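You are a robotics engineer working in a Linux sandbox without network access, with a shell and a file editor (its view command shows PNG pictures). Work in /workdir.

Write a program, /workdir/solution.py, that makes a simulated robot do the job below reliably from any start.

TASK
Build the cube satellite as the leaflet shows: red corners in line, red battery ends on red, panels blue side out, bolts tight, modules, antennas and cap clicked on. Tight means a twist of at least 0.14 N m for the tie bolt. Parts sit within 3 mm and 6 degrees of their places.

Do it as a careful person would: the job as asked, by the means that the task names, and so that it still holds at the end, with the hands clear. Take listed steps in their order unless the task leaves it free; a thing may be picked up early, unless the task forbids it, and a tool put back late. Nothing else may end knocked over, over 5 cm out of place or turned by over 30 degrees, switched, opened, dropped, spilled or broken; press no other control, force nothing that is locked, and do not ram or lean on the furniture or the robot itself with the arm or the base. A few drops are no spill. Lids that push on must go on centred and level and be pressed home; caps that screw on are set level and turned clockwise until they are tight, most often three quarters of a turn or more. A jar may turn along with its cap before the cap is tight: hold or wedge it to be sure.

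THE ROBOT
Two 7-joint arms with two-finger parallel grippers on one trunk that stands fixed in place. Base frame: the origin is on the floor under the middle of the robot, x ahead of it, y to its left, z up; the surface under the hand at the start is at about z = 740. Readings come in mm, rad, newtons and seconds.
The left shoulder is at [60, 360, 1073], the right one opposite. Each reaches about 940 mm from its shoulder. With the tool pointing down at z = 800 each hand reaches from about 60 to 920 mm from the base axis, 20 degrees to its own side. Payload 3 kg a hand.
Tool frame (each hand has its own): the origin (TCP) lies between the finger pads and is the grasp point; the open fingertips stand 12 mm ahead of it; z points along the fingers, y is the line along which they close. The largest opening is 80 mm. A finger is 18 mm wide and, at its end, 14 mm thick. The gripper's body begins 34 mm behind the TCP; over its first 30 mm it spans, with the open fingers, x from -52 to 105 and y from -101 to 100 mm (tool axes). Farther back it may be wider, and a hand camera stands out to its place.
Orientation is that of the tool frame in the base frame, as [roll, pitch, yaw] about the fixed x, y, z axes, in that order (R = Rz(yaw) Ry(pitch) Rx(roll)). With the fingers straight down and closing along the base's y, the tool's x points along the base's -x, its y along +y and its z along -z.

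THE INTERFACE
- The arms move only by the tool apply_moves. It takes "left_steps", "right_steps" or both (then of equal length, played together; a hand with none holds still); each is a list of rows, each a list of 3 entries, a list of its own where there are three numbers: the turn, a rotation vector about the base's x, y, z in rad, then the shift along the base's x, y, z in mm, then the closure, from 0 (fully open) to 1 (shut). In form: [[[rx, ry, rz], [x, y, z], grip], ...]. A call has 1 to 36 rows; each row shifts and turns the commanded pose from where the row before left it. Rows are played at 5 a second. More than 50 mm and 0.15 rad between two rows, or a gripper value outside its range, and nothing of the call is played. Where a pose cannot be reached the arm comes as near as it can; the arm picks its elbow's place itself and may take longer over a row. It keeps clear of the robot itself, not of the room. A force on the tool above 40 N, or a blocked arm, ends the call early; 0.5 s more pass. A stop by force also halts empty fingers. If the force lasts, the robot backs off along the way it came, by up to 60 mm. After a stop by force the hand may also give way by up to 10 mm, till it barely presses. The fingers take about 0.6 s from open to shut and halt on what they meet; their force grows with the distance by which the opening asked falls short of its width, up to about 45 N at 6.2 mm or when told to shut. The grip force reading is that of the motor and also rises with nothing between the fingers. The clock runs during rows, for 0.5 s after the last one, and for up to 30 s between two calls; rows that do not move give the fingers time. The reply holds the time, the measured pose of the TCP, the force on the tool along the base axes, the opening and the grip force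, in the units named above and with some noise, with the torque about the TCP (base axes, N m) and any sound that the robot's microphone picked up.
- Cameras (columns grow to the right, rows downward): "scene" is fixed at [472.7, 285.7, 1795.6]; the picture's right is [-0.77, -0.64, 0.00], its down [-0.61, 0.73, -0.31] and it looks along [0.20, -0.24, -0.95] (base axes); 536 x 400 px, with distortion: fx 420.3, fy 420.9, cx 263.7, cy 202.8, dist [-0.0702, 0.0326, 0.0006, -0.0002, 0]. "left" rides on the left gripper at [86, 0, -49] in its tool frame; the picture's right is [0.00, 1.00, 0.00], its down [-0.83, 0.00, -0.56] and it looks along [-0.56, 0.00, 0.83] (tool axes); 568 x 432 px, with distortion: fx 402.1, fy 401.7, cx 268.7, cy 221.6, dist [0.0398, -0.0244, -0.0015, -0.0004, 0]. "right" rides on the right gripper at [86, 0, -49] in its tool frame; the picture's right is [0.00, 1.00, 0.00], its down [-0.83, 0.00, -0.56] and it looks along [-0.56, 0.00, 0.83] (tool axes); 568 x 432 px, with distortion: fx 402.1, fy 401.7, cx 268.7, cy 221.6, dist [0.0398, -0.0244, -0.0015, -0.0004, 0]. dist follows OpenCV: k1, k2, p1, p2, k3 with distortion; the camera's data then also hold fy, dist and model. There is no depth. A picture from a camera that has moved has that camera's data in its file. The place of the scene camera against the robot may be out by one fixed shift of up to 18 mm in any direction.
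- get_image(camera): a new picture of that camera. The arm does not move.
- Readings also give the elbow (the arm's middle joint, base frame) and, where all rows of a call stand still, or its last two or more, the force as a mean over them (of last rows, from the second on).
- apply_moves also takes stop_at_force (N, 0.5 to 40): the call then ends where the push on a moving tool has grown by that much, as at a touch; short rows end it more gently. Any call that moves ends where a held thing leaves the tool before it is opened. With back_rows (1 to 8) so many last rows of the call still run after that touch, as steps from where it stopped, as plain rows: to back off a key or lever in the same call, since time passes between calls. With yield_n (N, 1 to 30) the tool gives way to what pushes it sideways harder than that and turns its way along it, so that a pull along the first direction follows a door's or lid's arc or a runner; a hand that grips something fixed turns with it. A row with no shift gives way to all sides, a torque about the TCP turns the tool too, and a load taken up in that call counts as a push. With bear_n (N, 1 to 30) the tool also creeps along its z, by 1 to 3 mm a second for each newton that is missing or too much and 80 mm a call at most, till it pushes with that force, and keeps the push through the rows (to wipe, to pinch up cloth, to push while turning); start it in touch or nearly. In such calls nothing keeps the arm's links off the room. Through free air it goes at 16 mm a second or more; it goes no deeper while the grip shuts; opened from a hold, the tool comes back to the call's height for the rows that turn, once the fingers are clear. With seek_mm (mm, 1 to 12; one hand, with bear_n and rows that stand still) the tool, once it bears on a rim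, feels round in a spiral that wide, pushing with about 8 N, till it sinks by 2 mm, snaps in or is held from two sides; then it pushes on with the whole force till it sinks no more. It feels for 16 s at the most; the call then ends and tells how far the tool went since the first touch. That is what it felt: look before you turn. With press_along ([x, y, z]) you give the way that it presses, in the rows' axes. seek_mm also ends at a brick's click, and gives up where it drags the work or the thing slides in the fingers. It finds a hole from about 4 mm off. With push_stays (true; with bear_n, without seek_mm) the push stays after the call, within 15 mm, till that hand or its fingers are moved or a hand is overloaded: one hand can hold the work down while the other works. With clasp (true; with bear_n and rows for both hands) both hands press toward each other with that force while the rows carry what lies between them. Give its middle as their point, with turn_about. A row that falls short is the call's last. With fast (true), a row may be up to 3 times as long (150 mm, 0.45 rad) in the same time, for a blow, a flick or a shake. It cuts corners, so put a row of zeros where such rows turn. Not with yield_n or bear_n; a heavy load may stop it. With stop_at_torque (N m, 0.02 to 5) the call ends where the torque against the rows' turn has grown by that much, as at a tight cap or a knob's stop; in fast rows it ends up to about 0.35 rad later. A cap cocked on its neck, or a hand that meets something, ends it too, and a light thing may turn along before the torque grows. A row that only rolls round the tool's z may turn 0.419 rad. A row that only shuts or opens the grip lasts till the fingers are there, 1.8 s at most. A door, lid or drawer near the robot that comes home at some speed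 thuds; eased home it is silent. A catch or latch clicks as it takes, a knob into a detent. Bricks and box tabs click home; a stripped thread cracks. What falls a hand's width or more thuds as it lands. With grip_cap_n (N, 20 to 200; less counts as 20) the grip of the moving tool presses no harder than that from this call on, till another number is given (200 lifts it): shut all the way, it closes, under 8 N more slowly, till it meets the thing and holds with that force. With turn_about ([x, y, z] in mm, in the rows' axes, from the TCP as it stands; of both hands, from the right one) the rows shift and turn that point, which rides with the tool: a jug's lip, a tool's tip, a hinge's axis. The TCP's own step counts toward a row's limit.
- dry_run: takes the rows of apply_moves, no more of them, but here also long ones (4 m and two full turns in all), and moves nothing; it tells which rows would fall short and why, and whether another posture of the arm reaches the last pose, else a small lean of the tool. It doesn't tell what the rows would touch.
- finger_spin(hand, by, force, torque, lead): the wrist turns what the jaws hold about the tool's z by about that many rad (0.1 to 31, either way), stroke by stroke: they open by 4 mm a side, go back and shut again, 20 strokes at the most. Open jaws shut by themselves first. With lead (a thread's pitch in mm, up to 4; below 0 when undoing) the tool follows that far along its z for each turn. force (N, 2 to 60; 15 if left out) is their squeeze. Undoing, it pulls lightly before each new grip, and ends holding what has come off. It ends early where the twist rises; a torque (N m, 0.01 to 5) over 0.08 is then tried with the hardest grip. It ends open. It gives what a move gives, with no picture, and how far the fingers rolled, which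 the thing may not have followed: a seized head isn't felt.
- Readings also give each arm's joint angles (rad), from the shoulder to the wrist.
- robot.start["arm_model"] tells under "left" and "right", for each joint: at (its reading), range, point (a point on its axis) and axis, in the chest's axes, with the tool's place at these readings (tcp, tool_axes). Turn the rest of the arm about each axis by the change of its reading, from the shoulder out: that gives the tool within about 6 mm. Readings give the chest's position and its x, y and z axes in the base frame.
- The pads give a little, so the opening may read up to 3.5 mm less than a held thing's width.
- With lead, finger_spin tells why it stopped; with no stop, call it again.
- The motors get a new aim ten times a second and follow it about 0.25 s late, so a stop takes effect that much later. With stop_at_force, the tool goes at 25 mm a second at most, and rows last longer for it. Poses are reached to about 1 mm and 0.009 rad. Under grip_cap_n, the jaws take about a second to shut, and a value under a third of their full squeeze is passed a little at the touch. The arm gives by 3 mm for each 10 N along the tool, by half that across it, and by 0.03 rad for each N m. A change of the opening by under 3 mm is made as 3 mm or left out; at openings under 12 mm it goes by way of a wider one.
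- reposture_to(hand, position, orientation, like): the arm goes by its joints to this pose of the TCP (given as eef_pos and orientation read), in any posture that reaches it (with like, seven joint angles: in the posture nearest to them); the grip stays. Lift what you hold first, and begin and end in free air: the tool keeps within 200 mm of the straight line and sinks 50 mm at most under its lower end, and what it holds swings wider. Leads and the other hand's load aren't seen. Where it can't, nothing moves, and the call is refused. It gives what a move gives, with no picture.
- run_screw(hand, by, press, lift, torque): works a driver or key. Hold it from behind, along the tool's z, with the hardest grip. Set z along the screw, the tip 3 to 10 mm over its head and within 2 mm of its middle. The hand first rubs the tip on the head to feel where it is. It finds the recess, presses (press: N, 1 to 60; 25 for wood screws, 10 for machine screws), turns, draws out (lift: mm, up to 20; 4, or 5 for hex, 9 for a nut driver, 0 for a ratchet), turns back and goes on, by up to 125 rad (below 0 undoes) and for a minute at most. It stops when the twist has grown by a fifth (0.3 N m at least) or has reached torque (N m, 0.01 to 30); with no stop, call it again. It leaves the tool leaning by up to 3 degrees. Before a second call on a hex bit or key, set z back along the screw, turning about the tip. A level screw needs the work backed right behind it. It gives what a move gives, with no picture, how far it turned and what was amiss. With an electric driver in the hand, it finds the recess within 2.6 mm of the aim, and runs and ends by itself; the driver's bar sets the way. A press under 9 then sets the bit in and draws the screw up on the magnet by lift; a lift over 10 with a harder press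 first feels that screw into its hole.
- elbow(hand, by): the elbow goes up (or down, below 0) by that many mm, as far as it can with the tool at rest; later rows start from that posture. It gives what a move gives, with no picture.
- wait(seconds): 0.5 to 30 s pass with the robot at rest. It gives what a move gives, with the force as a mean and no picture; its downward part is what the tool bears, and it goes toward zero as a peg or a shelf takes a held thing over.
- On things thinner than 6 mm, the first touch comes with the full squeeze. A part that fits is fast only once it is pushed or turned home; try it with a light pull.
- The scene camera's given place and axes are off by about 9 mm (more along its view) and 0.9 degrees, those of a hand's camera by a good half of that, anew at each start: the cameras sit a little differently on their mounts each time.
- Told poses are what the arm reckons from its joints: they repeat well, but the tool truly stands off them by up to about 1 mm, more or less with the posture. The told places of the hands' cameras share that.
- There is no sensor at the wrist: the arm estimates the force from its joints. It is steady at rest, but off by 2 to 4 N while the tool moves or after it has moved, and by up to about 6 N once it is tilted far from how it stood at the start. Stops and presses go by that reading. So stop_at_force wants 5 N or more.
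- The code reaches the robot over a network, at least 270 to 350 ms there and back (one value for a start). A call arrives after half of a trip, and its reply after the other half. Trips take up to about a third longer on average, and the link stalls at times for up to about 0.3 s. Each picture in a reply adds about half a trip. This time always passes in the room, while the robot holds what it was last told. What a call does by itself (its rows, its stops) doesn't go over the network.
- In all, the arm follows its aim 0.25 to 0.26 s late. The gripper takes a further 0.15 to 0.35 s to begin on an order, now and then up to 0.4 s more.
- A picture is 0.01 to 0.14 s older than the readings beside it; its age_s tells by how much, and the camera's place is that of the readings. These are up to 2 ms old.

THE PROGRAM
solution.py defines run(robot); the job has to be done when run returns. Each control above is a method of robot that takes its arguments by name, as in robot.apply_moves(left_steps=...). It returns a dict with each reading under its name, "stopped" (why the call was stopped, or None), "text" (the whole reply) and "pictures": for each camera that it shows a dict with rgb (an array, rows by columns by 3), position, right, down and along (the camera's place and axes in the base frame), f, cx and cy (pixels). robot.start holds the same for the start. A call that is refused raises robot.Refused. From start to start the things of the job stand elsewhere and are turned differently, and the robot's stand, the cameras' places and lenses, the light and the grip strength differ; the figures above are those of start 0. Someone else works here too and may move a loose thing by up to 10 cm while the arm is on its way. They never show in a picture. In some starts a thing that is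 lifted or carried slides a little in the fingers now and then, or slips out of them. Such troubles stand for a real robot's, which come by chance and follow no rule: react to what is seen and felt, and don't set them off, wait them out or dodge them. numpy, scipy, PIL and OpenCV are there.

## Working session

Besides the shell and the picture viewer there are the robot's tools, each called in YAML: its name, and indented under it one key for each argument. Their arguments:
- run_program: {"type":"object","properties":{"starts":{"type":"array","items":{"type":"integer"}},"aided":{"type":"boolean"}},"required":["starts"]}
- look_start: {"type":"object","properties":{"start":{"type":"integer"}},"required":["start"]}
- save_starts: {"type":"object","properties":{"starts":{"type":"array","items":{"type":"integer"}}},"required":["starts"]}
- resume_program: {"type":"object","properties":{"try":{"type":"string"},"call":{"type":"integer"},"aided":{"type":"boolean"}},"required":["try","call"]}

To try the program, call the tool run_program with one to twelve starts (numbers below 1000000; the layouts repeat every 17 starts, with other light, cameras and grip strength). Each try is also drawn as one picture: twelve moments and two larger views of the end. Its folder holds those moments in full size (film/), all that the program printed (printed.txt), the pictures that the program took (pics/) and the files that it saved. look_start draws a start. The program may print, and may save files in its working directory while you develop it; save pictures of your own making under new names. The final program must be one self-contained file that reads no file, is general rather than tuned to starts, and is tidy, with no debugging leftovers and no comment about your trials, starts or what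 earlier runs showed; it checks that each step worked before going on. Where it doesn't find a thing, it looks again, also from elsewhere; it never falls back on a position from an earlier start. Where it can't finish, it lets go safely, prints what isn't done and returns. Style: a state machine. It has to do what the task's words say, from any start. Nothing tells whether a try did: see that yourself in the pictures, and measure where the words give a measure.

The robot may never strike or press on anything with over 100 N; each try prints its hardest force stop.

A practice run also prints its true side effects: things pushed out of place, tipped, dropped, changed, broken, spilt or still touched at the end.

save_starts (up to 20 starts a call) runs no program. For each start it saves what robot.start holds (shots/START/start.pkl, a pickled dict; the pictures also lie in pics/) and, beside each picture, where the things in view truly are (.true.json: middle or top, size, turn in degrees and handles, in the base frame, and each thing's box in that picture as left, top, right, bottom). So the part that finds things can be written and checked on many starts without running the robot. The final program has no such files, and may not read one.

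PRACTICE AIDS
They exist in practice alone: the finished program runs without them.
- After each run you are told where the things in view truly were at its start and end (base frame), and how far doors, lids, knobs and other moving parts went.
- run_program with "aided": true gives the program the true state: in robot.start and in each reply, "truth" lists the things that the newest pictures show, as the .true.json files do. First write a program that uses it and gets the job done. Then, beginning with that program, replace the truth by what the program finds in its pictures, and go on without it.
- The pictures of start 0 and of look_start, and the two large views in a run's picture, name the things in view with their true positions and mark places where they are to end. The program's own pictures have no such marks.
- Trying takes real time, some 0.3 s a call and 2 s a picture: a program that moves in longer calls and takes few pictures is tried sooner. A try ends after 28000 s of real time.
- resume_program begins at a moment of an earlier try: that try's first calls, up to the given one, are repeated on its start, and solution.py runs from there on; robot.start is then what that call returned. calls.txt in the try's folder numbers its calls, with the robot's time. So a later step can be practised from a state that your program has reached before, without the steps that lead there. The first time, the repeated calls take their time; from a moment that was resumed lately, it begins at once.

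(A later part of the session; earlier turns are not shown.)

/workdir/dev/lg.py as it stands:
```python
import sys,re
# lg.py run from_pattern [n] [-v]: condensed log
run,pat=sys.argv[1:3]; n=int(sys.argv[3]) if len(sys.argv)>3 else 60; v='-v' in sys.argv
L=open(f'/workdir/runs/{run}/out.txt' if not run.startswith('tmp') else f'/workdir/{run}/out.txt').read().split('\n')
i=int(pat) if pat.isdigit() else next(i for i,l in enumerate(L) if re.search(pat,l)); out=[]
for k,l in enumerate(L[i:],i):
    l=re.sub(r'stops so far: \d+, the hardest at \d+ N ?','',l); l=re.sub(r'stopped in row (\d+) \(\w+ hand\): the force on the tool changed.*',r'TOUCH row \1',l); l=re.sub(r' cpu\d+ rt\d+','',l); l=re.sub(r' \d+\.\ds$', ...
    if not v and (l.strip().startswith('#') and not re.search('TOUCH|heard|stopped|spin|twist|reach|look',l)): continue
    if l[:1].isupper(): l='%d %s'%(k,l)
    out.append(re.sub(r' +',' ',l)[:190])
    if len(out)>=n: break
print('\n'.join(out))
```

```bash
cd /workdir; python3 dev/lg.py 034_start101 0 400 | grep -v -E "^ snap|look|CHOOSE|ACCEPT" | cut -c1-175 | head -150
```

```text
 plan panel (820.4 -216.3 743.9 y0.2 t0.2) right cost 4.2 w 2 pick (820.1 -218.5 818.8 y-90 l36) put (767.9 145.9 872.9 y180 l36) to (770.0 145.9 762.0 y-90.1 t0.0) FINAL
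2 APPROACH t0 tries 0 panel
 [0] track panel rack (844.5 -170.4 740.2 y0.1 t0.2) e0.68 c0.50 n264 d[ 0.3 -0.1 0.1]
 [1] track panel (820.4 -216.2 743.9 y0.1 t1.4) e0.93 c0.50 n40 d[-0. 0.2 0. ]
 truth [820.0, -216.0, 785.0] -90.0 2 mine [ 819.6 -216.3 785.4]
9 PICK t580 tries 0 panel
 held (820.7 -215.7 751.8 y0.2 t1.4) in hand [-18.04 -0.02 27.7 ] feeler 0
15 BRING t588 tries 0 panel
 FORCED DROP (668.8 -150.2 776.0 y43.9 t32.9)
 !! MISHAP Slip forced
21 RECOVER t595 tries 1 panel
25 LOCATE t597 tries 1 panel
 [2] search panel (891.5 -203.0 741.1 y2.4 t89.9) e0.99 c0.50 n85
 [2] search panel (844.3 -164.0 741.2 y72.6 t90.1) e0.95 c0.50 n112
 [3] track panel (667.3 -165.4 740.8 y163.0 t90.4) e0.95 c0.50 n400 d[ 0. 0. -0.2]
 rests (667.2 -165.5 741.0 y64.6 t89.9) vs seat [-141.8 -325. -62.4] 109.7 fast False
 truth [628.0, -179.0, 741.0] -71.0 90 mine [ 628.2 -179.1 741. ]
 plan panel (667.2 -165.5 741.0 y64.6 t89.9) right cost 7.4 w 70.4 pick (596.2 -190.3 755.4 y-161 l40) put (802.0 99.4 873.2 y-0 l-50) to (816.3 99.4 762.0 y179.9 t0.0) FINAL
40 APPROACH t611 tries 1 panel
 #296 r n3 (599.0 -187.4 803.7 y-167 l39) gap 80.0 gf 0 F [1, 0, 0] right hand out of reach, approached as far as the arm can: row 2 (row 2: joint 6 at its end (1 is at the sh
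 !! MISHAP Mishap the hand did not arrive
 truth [628.0, -179.0, 741.0] -71.0 90 mine [ 628.2 -179.1 741. ]
45 RECOVER t640 tries 2 panel
 plan panel (667.2 -165.5 741.0 y64.6 t89.9) left cost 7.6 w 70.4 pick (596.2 -190.3 755.4 y-161 l40) put (802.0 99.4 873.2 y-0 l-50) to (816.3 99.4 762.0 y179.9 t0.0) FINAL
50 APPROACH t642 tries 2 panel
 [5] track panel (667.0 -165.3 740.7 y65.2 t89.9) e0.94 c0.50 n104 d[-0.2 0.2 -0.3]
 truth [628.0, -179.0, 741.0] -71.0 90 mine [ 627.9 -179. 740.8]
56 PICK t656 tries 2 panel
 #304 l n10 f6 (596.1 -190.0 755.0 y-161 l40) gap 79.4 gf 0 F [0, 3, 2] TOUCH row 8
 held (666.9 -165.2 748.2 y40.6 t89.6) in hand [16.58 -0. 32.43] feeler 0
63 BRING t666 tries 2 panel
66 CARRY t674 tries 2 panel
68 ALIGN t677 tries 2 panel
 [6] track panel inhand d[ 0.4 -0. -0.6] a[ 0.4 0.3 -0.1] e0.88 n162
 [7] track None (769.8 99.1 762.2 y-0.1 t0.0) e0.66 c0.50 n205 d[-0.1 -0.4 0.2]
 held (816.8 99.8 854.2 y179.9 t0.5) in hand [16.93 0.19 32.98] feeler 0
 truth [816.0, 100.0, 896.0] 90.0 0 mine [817. 99.5 895.6]
76 LOWER t679 tries 2 panel
 #314 l n8 f6 (801.6 99.0 921.6 y0 l-50) gap 69.8 gf 26 F [-1, 3, 0] TOUCH row 6
 lowered BLOCKED h 83.9
80 LOWER t685 tries 2 panel
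 #316 l n8 f6 (801.6 98.6 921.4 y0 l-50) gap 69.8 gf 26 F [0, 2, 0] TOUCH row 5
 lowered BLOCKED h 100.6
85 ALIGN t690 tries 2 panel
 [8] track panel inhand d[ 0.3 -0. -0.6] a[ 0.4 0.5 -0.1] e0.89 n162
 [9] track None (770.7 99.0 762.0 y-0.1 t0.0) e0.88 c0.50 n189 d[ 0.8 -0.5 0. ]
 held (816.6 99.2 855.9 y180.0 t0.2) in hand [17.05 0.18 32.91] feeler 2
 truth [816.0, 99.0, 897.0] 90.0 0 mine [816.4 99.2 897.3]
93 LOWER t692 tries 2 panel
 lowered in h 36.8
98 RELEASE t700 tries 2 panel
104 SEAT t705 tries 2.5 panel
 #328 l n20 f8 (824.5 96.6 858.0 y-45 l-8) gap 0.0 gf 21 F [1, 0, 1] q [-0.2 1.4 1.2 0.9 -1.2 1.2 -0.1] TOUCH row 20
 seat -> accept
 plan panel (820.1 -124.3 744.0 y0.2 t0.2) right cost 7.2 w 70.4 pick (819.5 -124.4 818.5 y-180 l6) put (819.7 -216.4 818.4 y-180 l6) to (820.4 -216.3 743.9 y0.2 t0.2) RELAY
114 APPROACH t718 tries 0 panel
 [10] track panel rack (844.9 -169.5 739.9 y-0.0 t0.2) e0.83 c0.50 n288 d[ 0.7 0.8 -0.1]
 [11] track panel (820.1 -124.2 744.0 y0.2 t2.0) e0.87 c0.50 n98 d[-0. 0.2 -0. ]
 truth [820.0, -124.0, 785.0] -90.0 2 mine [ 819.3 -123.4 785.3]
121 PICK t729 tries 0 panel
 held (821.1 -123.9 751.8 y0.0 t2.2) in hand [-2.95 -0. 33.27] feeler 0
127 BRING t737 tries 0 panel
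 FORCED DROP (630.3 -193.3 764.3 y0.1 t0.8)
 !! MISHAP Slip forced
133 RECOVER t745 tries 1 panel
137 LOCATE t746 tries 1 panel
 [12] search panel (844.6 -164.5 741.3 y68.1 t90.1) e1.00 c0.50 n81
 [12] search panel (892.0 -177.5 741.3 y-156.4 t90.1) e1.00 c0.50 n78
 [13] track panel (636.8 -191.4 740.8 y146.1 t90.4) e0.95 c0.50 n374 d[ 0. -0. -0.3]
 rests (636.8 -191.3 741.1 y106.9 t90.0) vs seat [-224.6 21. -44.3] 90.0 fast False
 truth [596.0, -195.0, 741.0] -84.0 90 mine [ 595.6 -195.4 741. ]
 plan panel (636.8 -191.3 741.1 y106.9 t90.0) left cost 9.3 w 70.4 pick (561.6 -198.7 755.1 y-174 l47) put (769.8 67.1 873.6 y-90 l-43) to (769.8 53.1 762.0 y89.9 t0.0) FINAL
152 APPROACH t762 tries 1 panel
 [15] track panel (636.5 -191.4 740.9 y109.4 t90.0) e0.92 c0.50 n104 d[-0.3 -0.1 -0.1]
 truth [596.0, -195.0, 741.0] -84.0 90 mine [ 595.3 -195.6 740.9]
158 PICK t796 tries 1 panel
 #355 l n9 f6 (562.0 -199.8 754.8 y-174 l47) gap 78.7 gf 0 F [0, 2, 0] TOUCH row 9
 held (636.8 -192.4 749.0 y-171.6 t90.3) in hand [12.63 0. 34.08] feeler 0
165 BRING t806 tries 1 panel
168 CARRY t813 tries 1 panel
170 ALIGN t816 tries 1 panel
 [16] track panel inhand d[ 0.1 0. -0.2] a[-0.3 0.1 0.2] e0.90 n156
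 [17] track None (770.8 99.5 762.0 y-0.1 t0.0) e0.85 c0.83 n268 d[ 0.9 0. -0. ]
 held (769.8 52.8 854.9 y90.0 t0.3) in hand [12.71 -0.09 34.34] feeler 0
 truth [770.0, 53.0, 896.0] 0.0 0 mine [770. 52.7 896.3]
178 LOWER t818 tries 1 panel
 lowered in h 36.2
183 RELEASE t826 tries 1 panel
189 SEAT t831 tries 1.5 panel
 #371 l n20 f8 (758.4 46.9 857.0 y0 l0) gap 0.0 gf 20 F [1, 0, 2] q [-0. 1.1 0.7 1.1 -0.7 1.2 0.7] TOUCH row 20
 seat -> accept
 plan panel (868.4 -216.2 744.1 y0.2 t0.2) right cost 7.9 w 70.4 pick (867.4 -216.3 818.5 y-180 l12) put (819.4 -216.4 818.3 y-180 l12) to (820.4 -216.3 743.9 y0.2 t0.2) RELAY
199 APPROACH t845 tries 0 panel
 [18] track panel rack (844.9 -170.0 739.7 y0.1 t0.2) e0.82 c0.50 n275 d[ 0.7 0.2 -0.4]
 [19] track panel (868.4 -216.3 744.1 y0.1 t1.6) e0.92 c0.50 n98 d[-0. -0.1 -0. ]
 truth [870.0, -216.0, 785.0] -90.0 2 mine [ 870.2 -216. 785.1]
206 PICK t856 tries 0 panel
 held (868.6 -215.8 751.8 y0.2 t1.8) in hand [-6.82 -0. 32.56] feeler 0
212 BRING t864 tries 0 panel
215 CARRY t869 tries 0 panel
 #384 r n9 (775.6 -216.0 911.9 y-180 l12) gap 80.0 gf 0 F [0, -1, 0] heard: thud
 FORCED DROP (775.1 -215.5 835.7 y0.2 t0.3)
 !! MISHAP Slip forced
220 RECOVER t873 tries 1 panel
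224 LOCATE t875 tries 1 panel
 [20] search panel (868.3 -123.5 739.9 y-0.1 t0.3) e0.73 c0.95 n421
 [20] search panel (632.2 -21.9 741.0 y97.1 t89.9) e0.91 c0.50 n23
 [21] track panel (631.9 -99.9 738.9 y-92.2 t4.5) e0.90 c0.50 n29 d[-2.8 -0.1 -1.2]
 [23] track panel (707.1 -149.0 733.4 y11.4 t18.7) e0.41 c0.98 n476 d[ -0.2 -17.1 -6.6]
 [25] track panel (707.1 -157.4 734.1 y10.3 t18.7) e0.42 c0.90 n470 d[ -5.3 -17.9 -5.8]
 [27] search panel (793.8 -218.2 760.0 y12.9 t89.3) e0.85 c0.99 n1079
 [27] search panel (793.8 -218.2 760.0 y14.3 t89.3) e0.84 c0.99 n1079
 [28] track panel (793.8 -218.2 760.0 y12.9 t89.3) e0.84 c0.99 n1079 d[-0. -0. 0.]
 rests (793.8 -218.2 760.0 y12.9 t89.3) vs seat [ 14.7 3.1 -24.8] 89.7 fast False
 truth [834.0, -213.0, 761.0] -83.0 90 mine [ 834.9 -213.3 760.5]
243 MAKE_ROOM t892 tries 1 panel
 plan panel (868.1 -124.2 744.2 y0.2 t0.2) right cost 7.3 w 70.4 pick (866.8 -124.3 818.5 y-180 l18) put (819.0 -216.4 818.2 y-180 l18) to (820.4 -216.3 743.9 y0.2 t0.2) RELAY
245 APPROACH t892 tries 1 panel
 [30] track panel rack (845.2 -170.2 739.9 y0.0 t0.2) e0.81 c0.50 n260 d[ 1. 0. -0.2]
 [31] track panel (868.1 -124.0 744.2 y0.1 t2.2) e0.80 c0.50 n98 d[0. 0.3 0. ]
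 truth [868.0, -124.0, 785.0] -90.0 2 mine [ 867.5 -124. 785.4]
251 PICK t930 tries 1 panel
 held (868.6 -123.1 751.8 y0.3 t2.0) in hand [-9.53 -0. 31.49] feeler 0
257 BRING t938 tries 1 panel
 FORCED DROP (630.6 -193.0 764.3 y0.3 t1.1)
 !! MISHAP Slip forced
263 RECOVER t946 tries 2 panel
267 LOCATE t947 tries 2 panel
 [32] search panel (844.5 -139.1 741.0 y-92.4 t89.8) e0.95 c0.50 n42
 [32] search panel (626.4 -190.7 741.1 y86.8 t90.0) e0.91 c0.50 n374
 [33] track panel (626.4 -190.6 740.4 y98.0 t90.1) e0.88 c0.50 n374 d[ 0. 0.1 -0.7]
 rests (626.4 -190.7 741.1 y86.8 t90.0) vs seat [-235.2 27.5 -44.2] 89.8 fast False
 truth [585.0, -189.0, 741.0] -92.0 90 mine [ 585. -188.9 741.1]
 plan panel (626.4 -190.7 741.1 y86.8 t90.0) right cost 10.2 w 70.4 pick (550.9 -187.4 755.2 y178 l47) put (769.9 131.8 873.6 y90 l-43) to (770.0 145.9 762.0 y-90.1 t0.0) FINA
282 APPROACH t964 tries 2 panel
 [35] track panel (626.7 -190.4 741.3 y88.9 t90.0) e0.92 c0.50 n104 d[0.3 0.4 0.1]
 truth [585.0, -189.0, 741.0] -92.0 90 mine [ 585.3 -188.7 741.2]
288 PICK t996 tries 2 panel
 #416 r n10 f6 (551.1 -187.6 755.1 y178 l47) gap 79.7 gf 0 F [1, 0, -2] TOUCH row 8
 held (626.8 -190.9 749.5 y151.4 t90.4) in hand [13.24 -0. 34.58] feeler 0
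295 BRING t1006 tries 2 panel
298 CARRY t1014 tries 2 panel
300 ALIGN t1016 tries 2 panel
 [36] track panel inhand d[ 0.4 0. -0. ] a[-0. -0.4 -0.1] e0.86 n164
 [37] track None (770.3 99.3 761.9 y-0.1 t0.0) e0.81 c0.90 n181 d[ 0.4 -0.2 -0.1]
 held (769.6 146.8 854.8 y-90.3 t0.4) in hand [12.73 -0.05 34.95] feeler 0
 truth [770.0, 146.0, 896.0] 180.0 1 mine [769.6 146.5 896.2]
308 LOWER t1018 tries 2 panel
 lowered in h 36.6
313 RELEASE t1026 tries 2 panel
```

```bash
cd /workdir && wc -l src/* && ls && ls dev && cat dev/build.py
```

```text
    88 src/a_geometry.py
   260 src/b_shapes.py
   395 src/c_vision.py
   161 src/d_arm.py
   199 src/e_parts.py
   303 src/f_world.py
    61 src/g_hands.py
   570 src/h_job.py
  2037 total
dev
pics
runs
shots
solution.py
src
start0
tmp
a1.py
all.sh
arm0.py
ba1.py
ba2.py
base.py
build.py
c1.py
c2.py
c3.py
cam.py
crop.py
d1.py
drop.txt
drop2.py
e1.py
e2.py
e3.py
e4.py
e5.py
f1.py
fi.py
g0.py
g1.py
g2.py
g3.py
h1.py
h2.py
he_left.npy
he_right.npy
hooks.py
i1.py
i2.py
i3.py
i4.py
i5.py
i6.py
i7.py
i8.py
i9.py
ih.py
l1.py
l2.py
lg.py
lo.py
log.py
m1.py
m2.py
mc.py
mc2.py
mk27.py
mock.py
mont.py
nom.py
p1.py
pc.py
pv.py
r.py
sh.py
sl.py
snap.py
sub.py
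t.py
t1.py
t2.py
t3.py
t4.py
t6.py
vis0.py
x1.py
x2.py
x3.py
x4.py
x5.py
x6.py
x7.py
x8.py
x9.py
"""build.py [final | 'DEV dict source' | @file]"""
import glob,sys
src=''.join(open(f).read() for f in sorted(glob.glob('/workdir/src/[a-y]_*.py')))
arg=sys.argv[1] if len(sys.argv)>1 else '{}'
if arg!='final': src+='\n\n'+(open(arg[1:]).read() if arg[0]=='@' else 'DEV = '+arg)+'\n'+open('/workdir/dev/hooks.py').read()+(open('/workdir/dev/drop2.py').read()+'DEV["after"] = forced\n' if ' p=' in (open(arg[1:]).read() if arg[0]=='@' else arg)[-300:] else '')
compile(src,'solution.py','exec'); open('/workdir/solution.py','w').write(src); print(len(src.splitlines()),'lines')
```

```bash
cd /workdir && cat src/h_job.py
```

```text
# ------------------------------------------------------- the state machine

MOST_TRIES = 16
TOUCH, NUDGE, PRESS = 6, 8, 27
TIGHT = 0.2
# Distance, side and lean of the views for calibration, and the point of the jig that each aims at.
JIG_VIEWS = [(240, 80, 10, (0, 0, 0)), (290, 40, -12, (0, -60, 0)), (180, 15, 4, (-10, 0, 0)),
             (250, 0, 20, (0, 50, 0)), (290, -40, -12, (-40, 0, 0)), (240, -80, 10, (0, 0, 0)),
             (190, -30, -12, (-20, -20, 0)), (220, 55, -12, (0, 0, 0))]
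# A spiral of shifts along and across the camera's view that are tried while a part does not go in.
FEELERS = [(0.33 * k ** 0.65 * np.cos(2.4 * k), 0.17 * k ** 0.65 * np.sin(2.4 * k)) for k in [0, *range(32)]]


class Job:
    """Each state is a method that returns the next state."""

    def __init__(self, robot):
        self.world = World()
        self.hands = Hands(robot, self.world)
        self.todo = list(self.world.places)
        self.part = self.move = self.origin = self.held = self.gripped = self.mishap = None
        self.tries = self.tries_at_pick = self.presses = self.feeler = 0
        self.barred, self.error = Counter(), np.zeros(3)

    @property
    def arm(self):
        return self.hands.arm

    @property
    def grip_key(self):
        return self.move.arm.side, self.move.grip.hand.tobytes()

    @property
    def height(self):
        """How high the held part is above its seat."""
        return self.arm.pose[2, 3] - self.hand_at(0)[2, 3]

    @property
    def loose_bolts(self):
        return [part for part in self.world.parts if part.name == 'bolt' and part.place and not part.fast]

    @property
    def open_places(self):
        """The places that are left in the leaflet's first open step."""
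        return [place for place in self.todo if place.kind is self.todo[0].kind]

    def planner(self, part, **options):
        return Planner(self.world, self.hands.arms, part, self.barred, **options)

    def run(self):
        state = self.find_jig
        while state:
            state = self.step(state)

    def step(self, state):
        try:
            return state()
        except Mishap as mishap:
            self.mishap = mishap
            self.tries += 1
            return self.recover if self.tries < MOST_TRIES else self.give_up

    # Finding the things

    def jig_in(self, picture):
        jig = self.world.jig
        fits = search([picture], jig.shape, [at(z=22)], [], UNCALIBRATED, TABLE + np.array([-9, 0, 9]))
        return fits[0].pose if fits and is_sure(fits[0], jig.shape) else None

    def find_jig(self):
        for picture in itertools.chain(map(Arm.look, self.hands.arms), self.hands.sweep()):
            where = self.jig_in(picture)
            if where is not None:
                self.world.jig.seen_at(at(*where[:2, 3], TABLE + 22, yaw_of(where)))
                return self.calibrate
        raise Mishap('the jig is not in sight')

    def jig_views(self, arm):
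        """Pictures of the jig from many sides, each with the jig's pose before the camera."""
        jig, views = self.world.jig, []
        for distance, side, lean, offset in JIG_VIEWS:
            picture = self.hands.view(arm, placed(jig.pose, offset), distance, side + 5 * self.tries, lean)
            where = self.jig_in(picture) if picture else None
            if where is not None:
                views.append((picture, inv(picture.camera) @ refine([picture], jig.shape, where, [], LOOSE).pose))
            if len(views) == 6:
                break
        return views

    def calibrate(self):
        """Finds how each camera sits on its hand, from views of the jig and of the finger pads."""
        jig, pads = self.world.jig, self.world.pads
        for arm in self.hands.arms:
            views = self.jig_views(arm)
            if len(views) < 3:
                raise Mishap('the jig shows in too few views')
            sightings = [(jig.shape, seen, picture.hand) for picture, seen in views]
            mount, where = calibrate(sightings, jig.pose)
            # Only the fingers stand still from picture to picture.
            still = dict(views[0][0].raw, rgb=np.median([picture.raw['rgb'] for picture, _ in views], axis=0))
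            fit = track([Picture(still, pose(), mount, arm.gain)], pads, pose(), [], PADS)
            if fit.edges > 0.6:
                mount, where = calibrate(sightings + [(pads, inv(mount) @ fit.pose, None)], jig.pose)
            if np.median([apart(picture.hand @ mount @ seen, where)[0] for picture, seen in views]) > 2.5:
                raise Mishap('the views of the jig do not agree')
            if arm is self.hands.arms[0]:
                jig.seen_at(at(*where[:2, 3], TABLE + 22, yaw_of(where)))
            arm.mount = mount
            arm.correct_by(jig.pose[:3, 3] - where[:3, 3])
        self.world.calibrated = True
        return self.survey

    def whole_in(self, picture, shape, rest):
        """The pose of a shape that stands on the table in full view, or None."""
        for fit in search([picture], shape, [rest], self.world.scene()):
            inside = picture.sample(picture.valid, picture.project(placed(fit.pose, shape.skin))[0]).mean()
            if is_sure(fit, shape) and inside > 0.9 and self.world.is_vacant(shape, fit.pose):
                return fit.pose
        return None

    def survey(self):
        world = self.world
        missing = [thing for thing in world.holders + world.parts if thing.pose is None and not world.holder_of(thing)]
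        for picture in self.hands.sweep():
            for thing in missing:
                if thing in world.holders:
                    self.find_holder(thing, picture)
                else:
                    where = self.whole_in(picture, thing.shape, thing.kind.rests[0])
                    if where is not None:
                        thing.seen_at(where)
            missing = [thing for thing in missing if thing.pose is None]
            if not missing:
                break
        if any(holder.pose is None for holder in world.holders):
            raise Mishap('not in sight: ' + ', '.join(thing.name for thing in missing))
        return self.take_stock

    def find_holder(self, holder, picture):
        """Finds a full holder anew, and which way round each part stands in it."""
        parts = [part for part in self.world.parts if part.kind is holder.holds]
        for thing in [holder] + parts:
            thing.pose = None
        where = self.whole_in(picture, holder.full, holder.rest)
        if where is None:
            return False
        holder.seen_at(where @ inv(holder.rest))
        for part, slot in zip(parts, holder.slots):
            part.seen_at(slot[0].pose)
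        for part, slot in zip(parts, holder.slots):
            fits = [refine([picture], part.shape, place.pose, self.world.scene(part), LEANING) for place in slot]
            if merit(fits[1]) > merit(fits[0]) + 0.25:
                part.seen_at(slot[1].pose)
        return True

    def take_stock(self):
        """Looks straight at each holder, since at a picture's edge one slot may pass for the next."""
        for holder in self.world.holders:
            pictures = self.hands.views_of(placed(holder.pose @ holder.rest, holder.full.centre), 290)
            if not any(self.find_holder(holder, picture) for picture in pictures):
                raise Mishap(f'the {holder.name} is not where it seemed')
        self.world.mark_area()
        self.tries = 0
        return self.choose

    def likely_spots(self, part):
        """Yields where a lost part was last, then wherever something like it shows."""
        if part.last_seen is not None:
            yield part.last_seen
        for picture in self.hands.sweep():
            fits = search([picture], part.shape, part.kind.rests, self.world.scene(), LOOSE)
            for fit in fits[:2]:
                if merit(fit) > 0.85 * part.shape.sure and self.world.is_vacant(part.shape, fit.pose):
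                    yield placed(fit.pose, part.shape.centre)

    def locate(self):
        self.part.pose = None
        for spot in self.likely_spots(self.part):
            where = self.world.find_in(list(self.hands.views_of(spot, 240)), self.part.kind)
            if where is not None:
                self.part.seen_at(where)
                return self.choose
        self.tries += 3
        raise Mishap(f'the {self.part.name} is not in sight')

    # Taking a part to its place

    def choose(self):
        """Decides what to do next for the first open step of the leaflet."""
        if not self.todo:
            return self.finish
        if self.tries >= MOST_TRIES:
            return self.give_up
        if self.loose_bolts and self.todo[0].kind.name != 'bolt':
            return self.tighten
        kind = self.todo[0].kind
        parts = [part for part in self.world.parts if part.kind is kind and not part.place]
        for self.part in self.world.parts:
            if self.part.pose is None and (self.part.kind is kind or self.part.last_seen is not None):
                return self.locate
        for self.part in parts:
            for place in self.open_places:
                height = place.height_of(self.part)
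                if height is not None:
                    self.move = NO_MOVE._replace(place=place)
                    if kind.name == 'panel':
                        return self.seat
                    if self.is_home(height):
                        return self.accept
                    if self.presses < 3:
                        return self.press
        holder = self.world.holder_of(parts[0])
        strays = [part for part in parts if holder and holder.seat_of(part) is None]
        places = self.open_places if strays else self.todo[:1]
        plans = [(self.planner(part).plan(part.pose, places), part) for part in strays or parts]
        self.move, self.part = min(plans, key=lambda plan: plan[0].cost)
        return self.approach if self.move.arm else self.make_room

    def ways_out(self):
        """Yields parts with moves that help where no grip serves: the part itself, or one that is in the way."""
        part, places, planner = self.part, self.open_places, self.planner(self.part)
        others = [other for other in self.world.parts if other is not part and other.pose is not None and not other.place]
        yield from ((part, move) for move in planner.moves_aside() if planner.plan(move.place.pose, places).arm)
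        for other in others:
            if (norm(other.last_seen - part.last_seen) < 90 + other.shape.radius and not self.world.holder_of(other)
                    and self.planner(part, ignored=other).plan(part.pose, places).arm):
                yield from ((other, move) for move in self.planner(other).moves_aside())
        moves = self.planner(part, rough=True).moves_aside()
        yield from ((part, move) for move in moves if planner.plan(move.place.pose, places).arm)
        yield from ((other, self.planner(other).plan(other.pose, places[:1])) for other in others if other.kind is part.kind)

    def make_room(self):
        for part, move in self.ways_out():
            if move.arm:
                self.part, self.move = part, move
                return self.approach
        return self.drag

    def drag(self):
        """Draws a part that no grip gets at into the open, with the shut fingers resting on it."""
        arm, hand, shift = next(self.planner(self.part).drags(), [None] * 3)
        self.tries += 1
        if arm is None:
            self.part.pose = None
            self.tries += 2
            raise Mishap(f'no grip takes the {self.part.name} to its place')
        self.hands.travel(arm, shifted(hand, UP * 20), 0)
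        self.part.pose, self.part.last_seen = None, self.part.last_seen + shift
        if arm.move(shifted(hand, -UP * 10), step=2.5, force=TOUCH):
            arm.wipe(shift, NUDGE)
        arm.rise(HOVER, step=10)
        return self.locate

    def is_home(self, height):
        place = self.move.place
        if place.kind.clicks:
            return height < 2.5 and self.part.fast or height < 1.2 and self.presses >= 2
        return height < place.leeway

    def approach(self):
        """Looks at the part from just above it."""
        part, move = self.part, self.move
        put = move.place.above(move.place.release) @ move.spin @ inv(part.pose) @ move.hand
        self.hands.take_turn(move.arm)
        if self.grip_key not in self.barred and not move.arm.reaches(move.hand, put):
            self.barred[self.grip_key] += 1
            return self.choose
        self.hands.travel(move.arm, shifted(move.hand, UP * HOVER), move.grip.opening)
        where = part.kind.unspun(self.close_look(move.arm.look()), part.pose)
        hand = where @ inv(part.pose) @ move.hand
        miss, angle = apart(hand, move.hand)
        part.seen_at(where)
        if miss > 8 or angle > 8 or move.arm.slack(hand) < 2:
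            self.tries += 0.5
            return self.choose
        self.move = move._replace(hand=hand)
        return self.pick

    def close_look(self, picture):
        """The part's pose by a picture from nearby. One in a holder is measured against its seat."""
        part, holder, scene = self.part, self.world.holder_of(self.part), self.world.scene(self.part)
        seat = holder.seat_of(part) if holder else None
        if seat is not None:
            error = self.world.anchor(picture, holder)
            fit = track([picture], part.shape, seat, scene, holder.play, pose(seat[:3, 3], holder.pose[:3, :3]))
            return shifted(fit.pose if confirms(fit, part.shape, seat, 7) else seat, error)
        fit = track([picture], part.shape, part.pose, scene, CLOSE_UP)
        if not confirms(fit, part.shape, part.pose):
            part.pose = None
            raise Mishap(f'the {part.name} is not where it was')
        return fit.pose

    def pick(self):
        arm, part, hand, grip = self.arm, self.part, self.move.hand, self.move.grip
        back = unit(UP - hand[2, 1] * hand[:3, 1])  # Upward, but square to the line on which the jaws close.
        arm.move(shifted(hand, back * (HOVER - 8)), step=10)
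        touched = arm.move(shifted(hand, back * 3 * grip.thin), step=5, force=TOUCH + 1)
        if grip.thin and not touched:
            arm.move(shifted(hand, back * -5), step=1, force=TOUCH)
        if arm.pose[2, 3] > hand[2, 3] + 3:
            raise Mishap(f'the fingers met something above the {part.name}')
        if touched and not grip.thin:
            arm.rise(1.5)
        arm.jaws(0)
        if grip.rough and arm.gap > 2:
            grip = grip._replace(width=arm.gap + 1)
        if arm.stopped or abs(arm.gap + 1 - grip.width) > 3.5:
            arm.jaws(grip.opening)
            part.pose = None
            raise Mishap(f'the fingers missed the {part.name}')
        # The jaws centre the part between them.
        self.held = self.gripped = shifted(inv(hand) @ part.pose, placed(inv(arm.pose), hand[:3, 3]) * (1, 0, 1))
        self.move, self.origin = self.move._replace(grip=grip), Place(part.kind, None, part.pose, 0)
        part.pose, part.fast = None, False
        self.presses, self.feeler, self.error, self.tries_at_pick = 0, 0, np.zeros(3), self.tries
        arm.rise(self.world.ground().hand_lift(arm.aim, 0, 0, 0).clip(0) + 8, step=8)
        return self.bring if part.shape.radius < 60 and self.move.place.host else self.carry

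    def bring(self):
        """Takes a small part out to the open strip before the jig, and low along it, where a fall does no harm."""
        arm, shape, load = self.arm, self.part.shape, (self.part.shape, self.held)
        strip = self.world.jig.pose[0, 3] - 140
        for hand, step in ((arm.aim, 40), (self.hand_at(0), 20)):
            where = hand @ self.held
            hand = shifted(hand, (strip - placed(where, shape.centre)[0], 0, TABLE + 24 - shape.lowest(where)))
            hand = shifted(hand, UP * max(self.world.ground().headroom(hand, 0, load), 0))
            if np.isfinite(arm.strain(hand)):
                self.hands.travel(arm, hand, 0, load, step)
        return self.carry

    def hand_at(self, height):
        """The hand's pose that has the held part that high above its seat."""
        return shifted(self.move.place.above(height), self.error) @ self.move.spin @ inv(self.held)

    def carry(self):
        self.hands.travel(self.arm, self.hand_at(self.move.place.mouth + 17), 0, (self.part.shape, self.held))
        if self.arm.gap < self.move.grip.width - 6:
            raise Slip(f'the {self.part.name} is no longer between the fingers')
        return self.lower if self.move.grip.rough else self.align

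    def align(self):
        """Measures the part in the fingers before two backgrounds, and its host beside it."""
        arm, shape, place = self.arm, self.part.shape, self.move.place
        earlier = arm.look()
        arm.move(self.hand_at(place.mouth + 9), step=8)
        picture = arm.look()
        earlier.taken_from(picture.hand)
        expected = picture.hand @ self.gripped
        where = self.part.kind.unspun(in_fingers([picture, earlier], shape, expected, []), expected)
        self.held = inv(picture.hand) @ where
        if place.host:
            self.error = self.world.anchor(picture, place.host, (shape, where))
        miss, angle = apart(self.hand_at(place.mouth + 9), arm.pose)
        if miss < 5 and angle < 3:
            return self.lower
        planner = self.planner(self.part)
        move = planner.with_part_held(arm, self.held, self.move.grip.width, [place])
        self.tries += 0.5
        if move is NO_MOVE or self.tries > self.tries_at_pick + 4:
            return self.set_aside
        self.move = self.move._replace(spin=move.spin)
        return self.carry

    def lower(self):
        """Brings the part down into its place, and tells by the height whether it went in."""
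        arm, place = self.arm, self.move.place
        across = unit(np.cross(UP, arm.pose[:3, 3] - placed(arm.pose, arm.mount[:3, 3])))
        along, aside = FEELERS[self.feeler]
        shift = along * np.cross(across, UP) + aside * across
        above, end = shifted(self.hand_at(place.mouth + 2.5), shift), place.release or -2.5
        arm.clicked = False
        arm.move(shifted(arm.aim, UP * (above[2, 3] - arm.aim[2, 3])), above, step=5)
        touched = arm.move(shifted(self.hand_at(max(place.mouth - 7, end)), shift), step=1.5, force=TOUCH)
        if not touched and end < place.mouth - 7:
            arm.move(shifted(self.hand_at(end), shift), step=2 if end < 0 else 4, force=TOUCH + 1)
        entered = not place.mouth or self.height < place.inside
        pushed = entered and place in self.todo and place.kind.clicks
        if pushed:
            arm.move(shifted(self.hand_at(-10), shift), step=1.5, force=PRESS)
            entered = arm.clicked or self.height < place.inside - 1
        if entered:
            return self.release
        self.feeler += 1
        if self.feeler % 7 != 2 and self.feeler < len(FEELERS) and not pushed:
            return self.lower
        arm.rise(self.hand_at(place.mouth + 17)[2, 3] - arm.aim[2, 3], step=6)
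        if self.feeler < len(FEELERS):
            return self.align
        self.tries += 2
        self.mishap = Mishap(f'the {self.part.name} does not go in')
        return self.set_aside

    def release(self):
        arm, grip, place, ground = self.arm, self.move.grip, self.move.place, self.world.ground()
        openings = [gap for gap in (max(grip.width + 7, 14), grip.width + 4.5, grip.width + 3)
                    if ground.lift(fingers(round(gap, 1)), arm.pose, 1) < 0]
        arm.jaws(min(openings[0], OPEN) if openings else grip.width + 2)
        self.part.last_seen = placed(arm.pose @ self.held, self.part.shape.centre)
        self.held = None
        arm.move(shifted(arm.aim, UP * 15), step=5)
        arm.rise(HOVER - 15)
        self.part.fast = arm.clicked
        self.tries += 0.5
        if not place.host:
            return self.locate
        if place.host in self.world.holders or place.kind.name == 'panel':
            self.part.seen_at(place.pose @ self.move.spin)
            return self.choose
        return self.check

    def check(self):
        """Looks where the part has come to rest; from more sides unless it seems to be on its seat."""
        part, place, scene = self.part, self.move.place, self.world.scene(self.part)
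        seat = place.pose @ self.move.spin if part.pose is None else part.kind.unspun(place.pose, part.pose)
        pictures = []
        for picture in itertools.chain([self.arm.look()], self.hands.views_of(placed(seat, part.shape.centre), 190)):
            if place.host:
                self.world.anchor(picture, place.host, (part.shape, seat))
            pictures.append(picture)
            rough = max((refine(pictures, part.shape, shifted(seat, UP * height), scene, FIXED, reaches=(4, 2))
                         for height in np.arange(0, place.mouth + 3, 2.5)), key=merit)
            fit = track(pictures, part.shape, rough.pose, scene, SETTLED)
            fit = fit if merit(fit) > merit(rough) + 0.05 else rough
            shift, angle = part.kind.apart(fit.pose, seat)
            if confirms(fit, part.shape, seat) and norm(shift[:2]) < 2 and angle < 4 and shift[2] < place.leeway:
                break
        if not confirms(fit, part.shape, seat):
            return self.locate
        part.seen_at(fit.pose)
        return self.choose

    def press(self):
        """Pushes a part that has entered its place home with the shut fingers."""
        part, place = self.part, self.move.place
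        highest = part.shape.skin[:, 2].max() if abs(part.pose[2, 2]) > 0.7 else part.shape.skin[:, 0].max()
        top = pose(part.pose[:3, 3] + highest * (part.pose[:3, 2] if abs(part.pose[2, 2]) > 0.7 else UP))
        arm, hand = self.planner(part).working_pose(top @ PUSHES, 0)
        self.hands.travel(arm, shifted(hand, UP * 20), 0)
        arm.move(shifted(hand, UP * 5), step=6)
        arm.clicked = False
        force = PRESS + 5 * self.presses if part.kind.clicks else NUDGE
        self.presses += 1
        arm.move(shifted(hand, -UP * (place.height_of(part) + 0.65 * force)), step=2, force=force)
        arm.move(shifted(hand, UP * HOVER), step=15)
        part.fast |= arm.clicked
        arm.jaws(50)
        return self.check

    def seat(self):
        """Follows a panel down its grooves with the shut fingers, and feels where its top comes to rest."""
        part, place = self.part, self.move.place
        below_top = part.shape.skin[:, 2].max() - 5
        hands = np.concatenate([pose(placed(place.pose, (-5, y, below_top))) @ PUSHES for y in (0, -12, 12)])
        crosswise = abs(hands[:, :3, 1] @ place.pose[:3, 0]) > 0.6
        arm, hand = self.planner(part).working_pose(hands[crosswise], 0)
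        self.hands.travel(arm, shifted(hand, UP * (place.release + 20)), 0)
        touched = arm.move(hand, step=3, force=NUDGE + 3 * self.presses)
        height = arm.pose[2, 3] - hand[2, 3] - 5
        arm.rise(HOVER, step=15)
        arm.jaws(50)
        self.presses += 1
        if abs(height) < 3:
            return self.accept
        if touched and height > 0 and self.presses < 4:
            return self.seat
        part.pose = None
        raise Mishap('a panel is not down in its grooves')

    def accept(self):
        part, place = self.part, self.move.place
        part.seen_at(place.pose)
        part.place, part.fast = place, False
        self.todo.remove(place)
        self.tries = self.presses = 0
        self.barred.clear()
        return self.choose

    def tighten(self):
        """Turns a bolt down its thread until its twist rises."""
        bolt = self.part = self.loose_bolts[0]
        arm, hand = self.planner(bolt).working_pose(pose(bolt.pose[:3, 3]) @ TURNING, 30)
        self.hands.travel(arm, shifted(hand, UP * HOVER), 30)
        hand = shifted(hand, self.world.anchor(arm.look(), bolt.place.host))
        arm.move(shifted(hand, UP * 18), step=15)
        arm.move(hand, step=4, force=TOUCH + 1)
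        if arm.pose[2, 3] > hand[2, 3] + 3:
            raise Mishap('the fingers met something above the bolt')
        for _ in range(4):
            angle, tight = arm.spin(25, TIGHT, PITCH)
            bolt.turned += angle
            if tight:
                break
        arm.jaws(32)
        arm.rise(HOVER)
        if not tight or bolt.turned / 2 / np.pi * PITCH < THREAD / 2:
            raise Mishap('a bolt does not run down its thread')
        bolt.fast, self.tries = True, 0
        return self.choose

    # When something goes wrong, and the end

    def set_aside(self):
        """Puts the held part back into its holder or on the table, to take it anew."""
        planner = self.planner(self.part)
        stops = planner.holder_stops() or [stop for rest in self.part.kind.rests for stop in planner.table_stops(rest)]
        for some in (stops, [] if self.world.holder_of(self.part) else [self.origin]):
            move = planner.with_part_held(self.arm, self.held, self.move.grip.width,
                                          [stop for stop in some if stop is not self.move.place])
            if move.place:
                break
        self.tries += 1
        if move is NO_MOVE or self.tries > MOST_TRIES + 2:
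            return self.give_up
        self.move, self.feeler = self.move._replace(place=move.place, spin=move.spin), 0
        self.tries_at_pick = self.tries
        return self.carry

    def recover(self):
        """Gets the hand clear after a mishap and takes the job up again."""
        arm = self.arm
        if not self.world.surveyed:
            arm.rise(20)
            if self.world.jig.pose is None:
                return self.find_jig
            return self.survey if self.world.calibrated else self.calibrate
        if self.move.grip and self.part.pose is not None and self.move.arm is arm:
            self.barred[self.grip_key] += 1
        if self.held is not None and not isinstance(self.mishap, Slip):
            arm.rise(15, step=5)
            return self.carry if self.tries < self.tries_at_pick + 4 else self.set_aside
        if self.held is not None:
            self.part.last_seen = np.append(placed(arm.pose @ self.held, self.part.shape.centre)[:2], TABLE + 20)
            self.held = None
        elif arm.opening == 0 and self.move.grip:
            arm.jaws(self.move.grip.opening)
        arm.rise(max(self.world.ground().hand_lift(arm.aim, arm.opening, 10, 10), 25), step=10)
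        return self.choose

    def give_up(self):
        """Says why it stops. What the hand still holds is let go in touch with the table, or with what is below."""
        print(f'Stopped: {self.mishap}')
        arm = self.arm
        if self.held is not None and not isinstance(self.mishap, Slip):
            shape = self.part.shape
            for spot in self.world.free_spots(self.part):
                hand = shifted(arm.aim, np.append(spot, TABLE + 100) - placed(arm.aim @ self.held, shape.centre))
                if np.isfinite(arm.strain(hand)):
                    with contextlib.suppress(Mishap):
                        self.hands.travel(arm, hand, 0, (shape, self.held))
                        break
            with contextlib.suppress(Mishap):
                drop = shape.lowest(arm.aim @ self.held) - TABLE + 3
                arm.move(shifted(arm.aim, -UP * drop), step=5, force=TOUCH)
            arm.jaws(min(self.move.grip.width + 12, OPEN))
        with contextlib.suppress(Mishap):
            arm.rise(HOVER, step=10)
        return self.finish

    def finish(self):
        for arm in self.hands.arms:
            try:
                self.hands.park(arm)
            except Mishap as mishap:
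                print(f'The {arm.side} arm did not get back: {mishap}')
        left = [place.kind.name for place in self.todo] + ['tightening a bolt'] * len(self.loose_bolts)
        print('Not done: ' + ', '.join(left) if left else 'The satellite is built.')


def run(robot):
    Job(robot).run()
```

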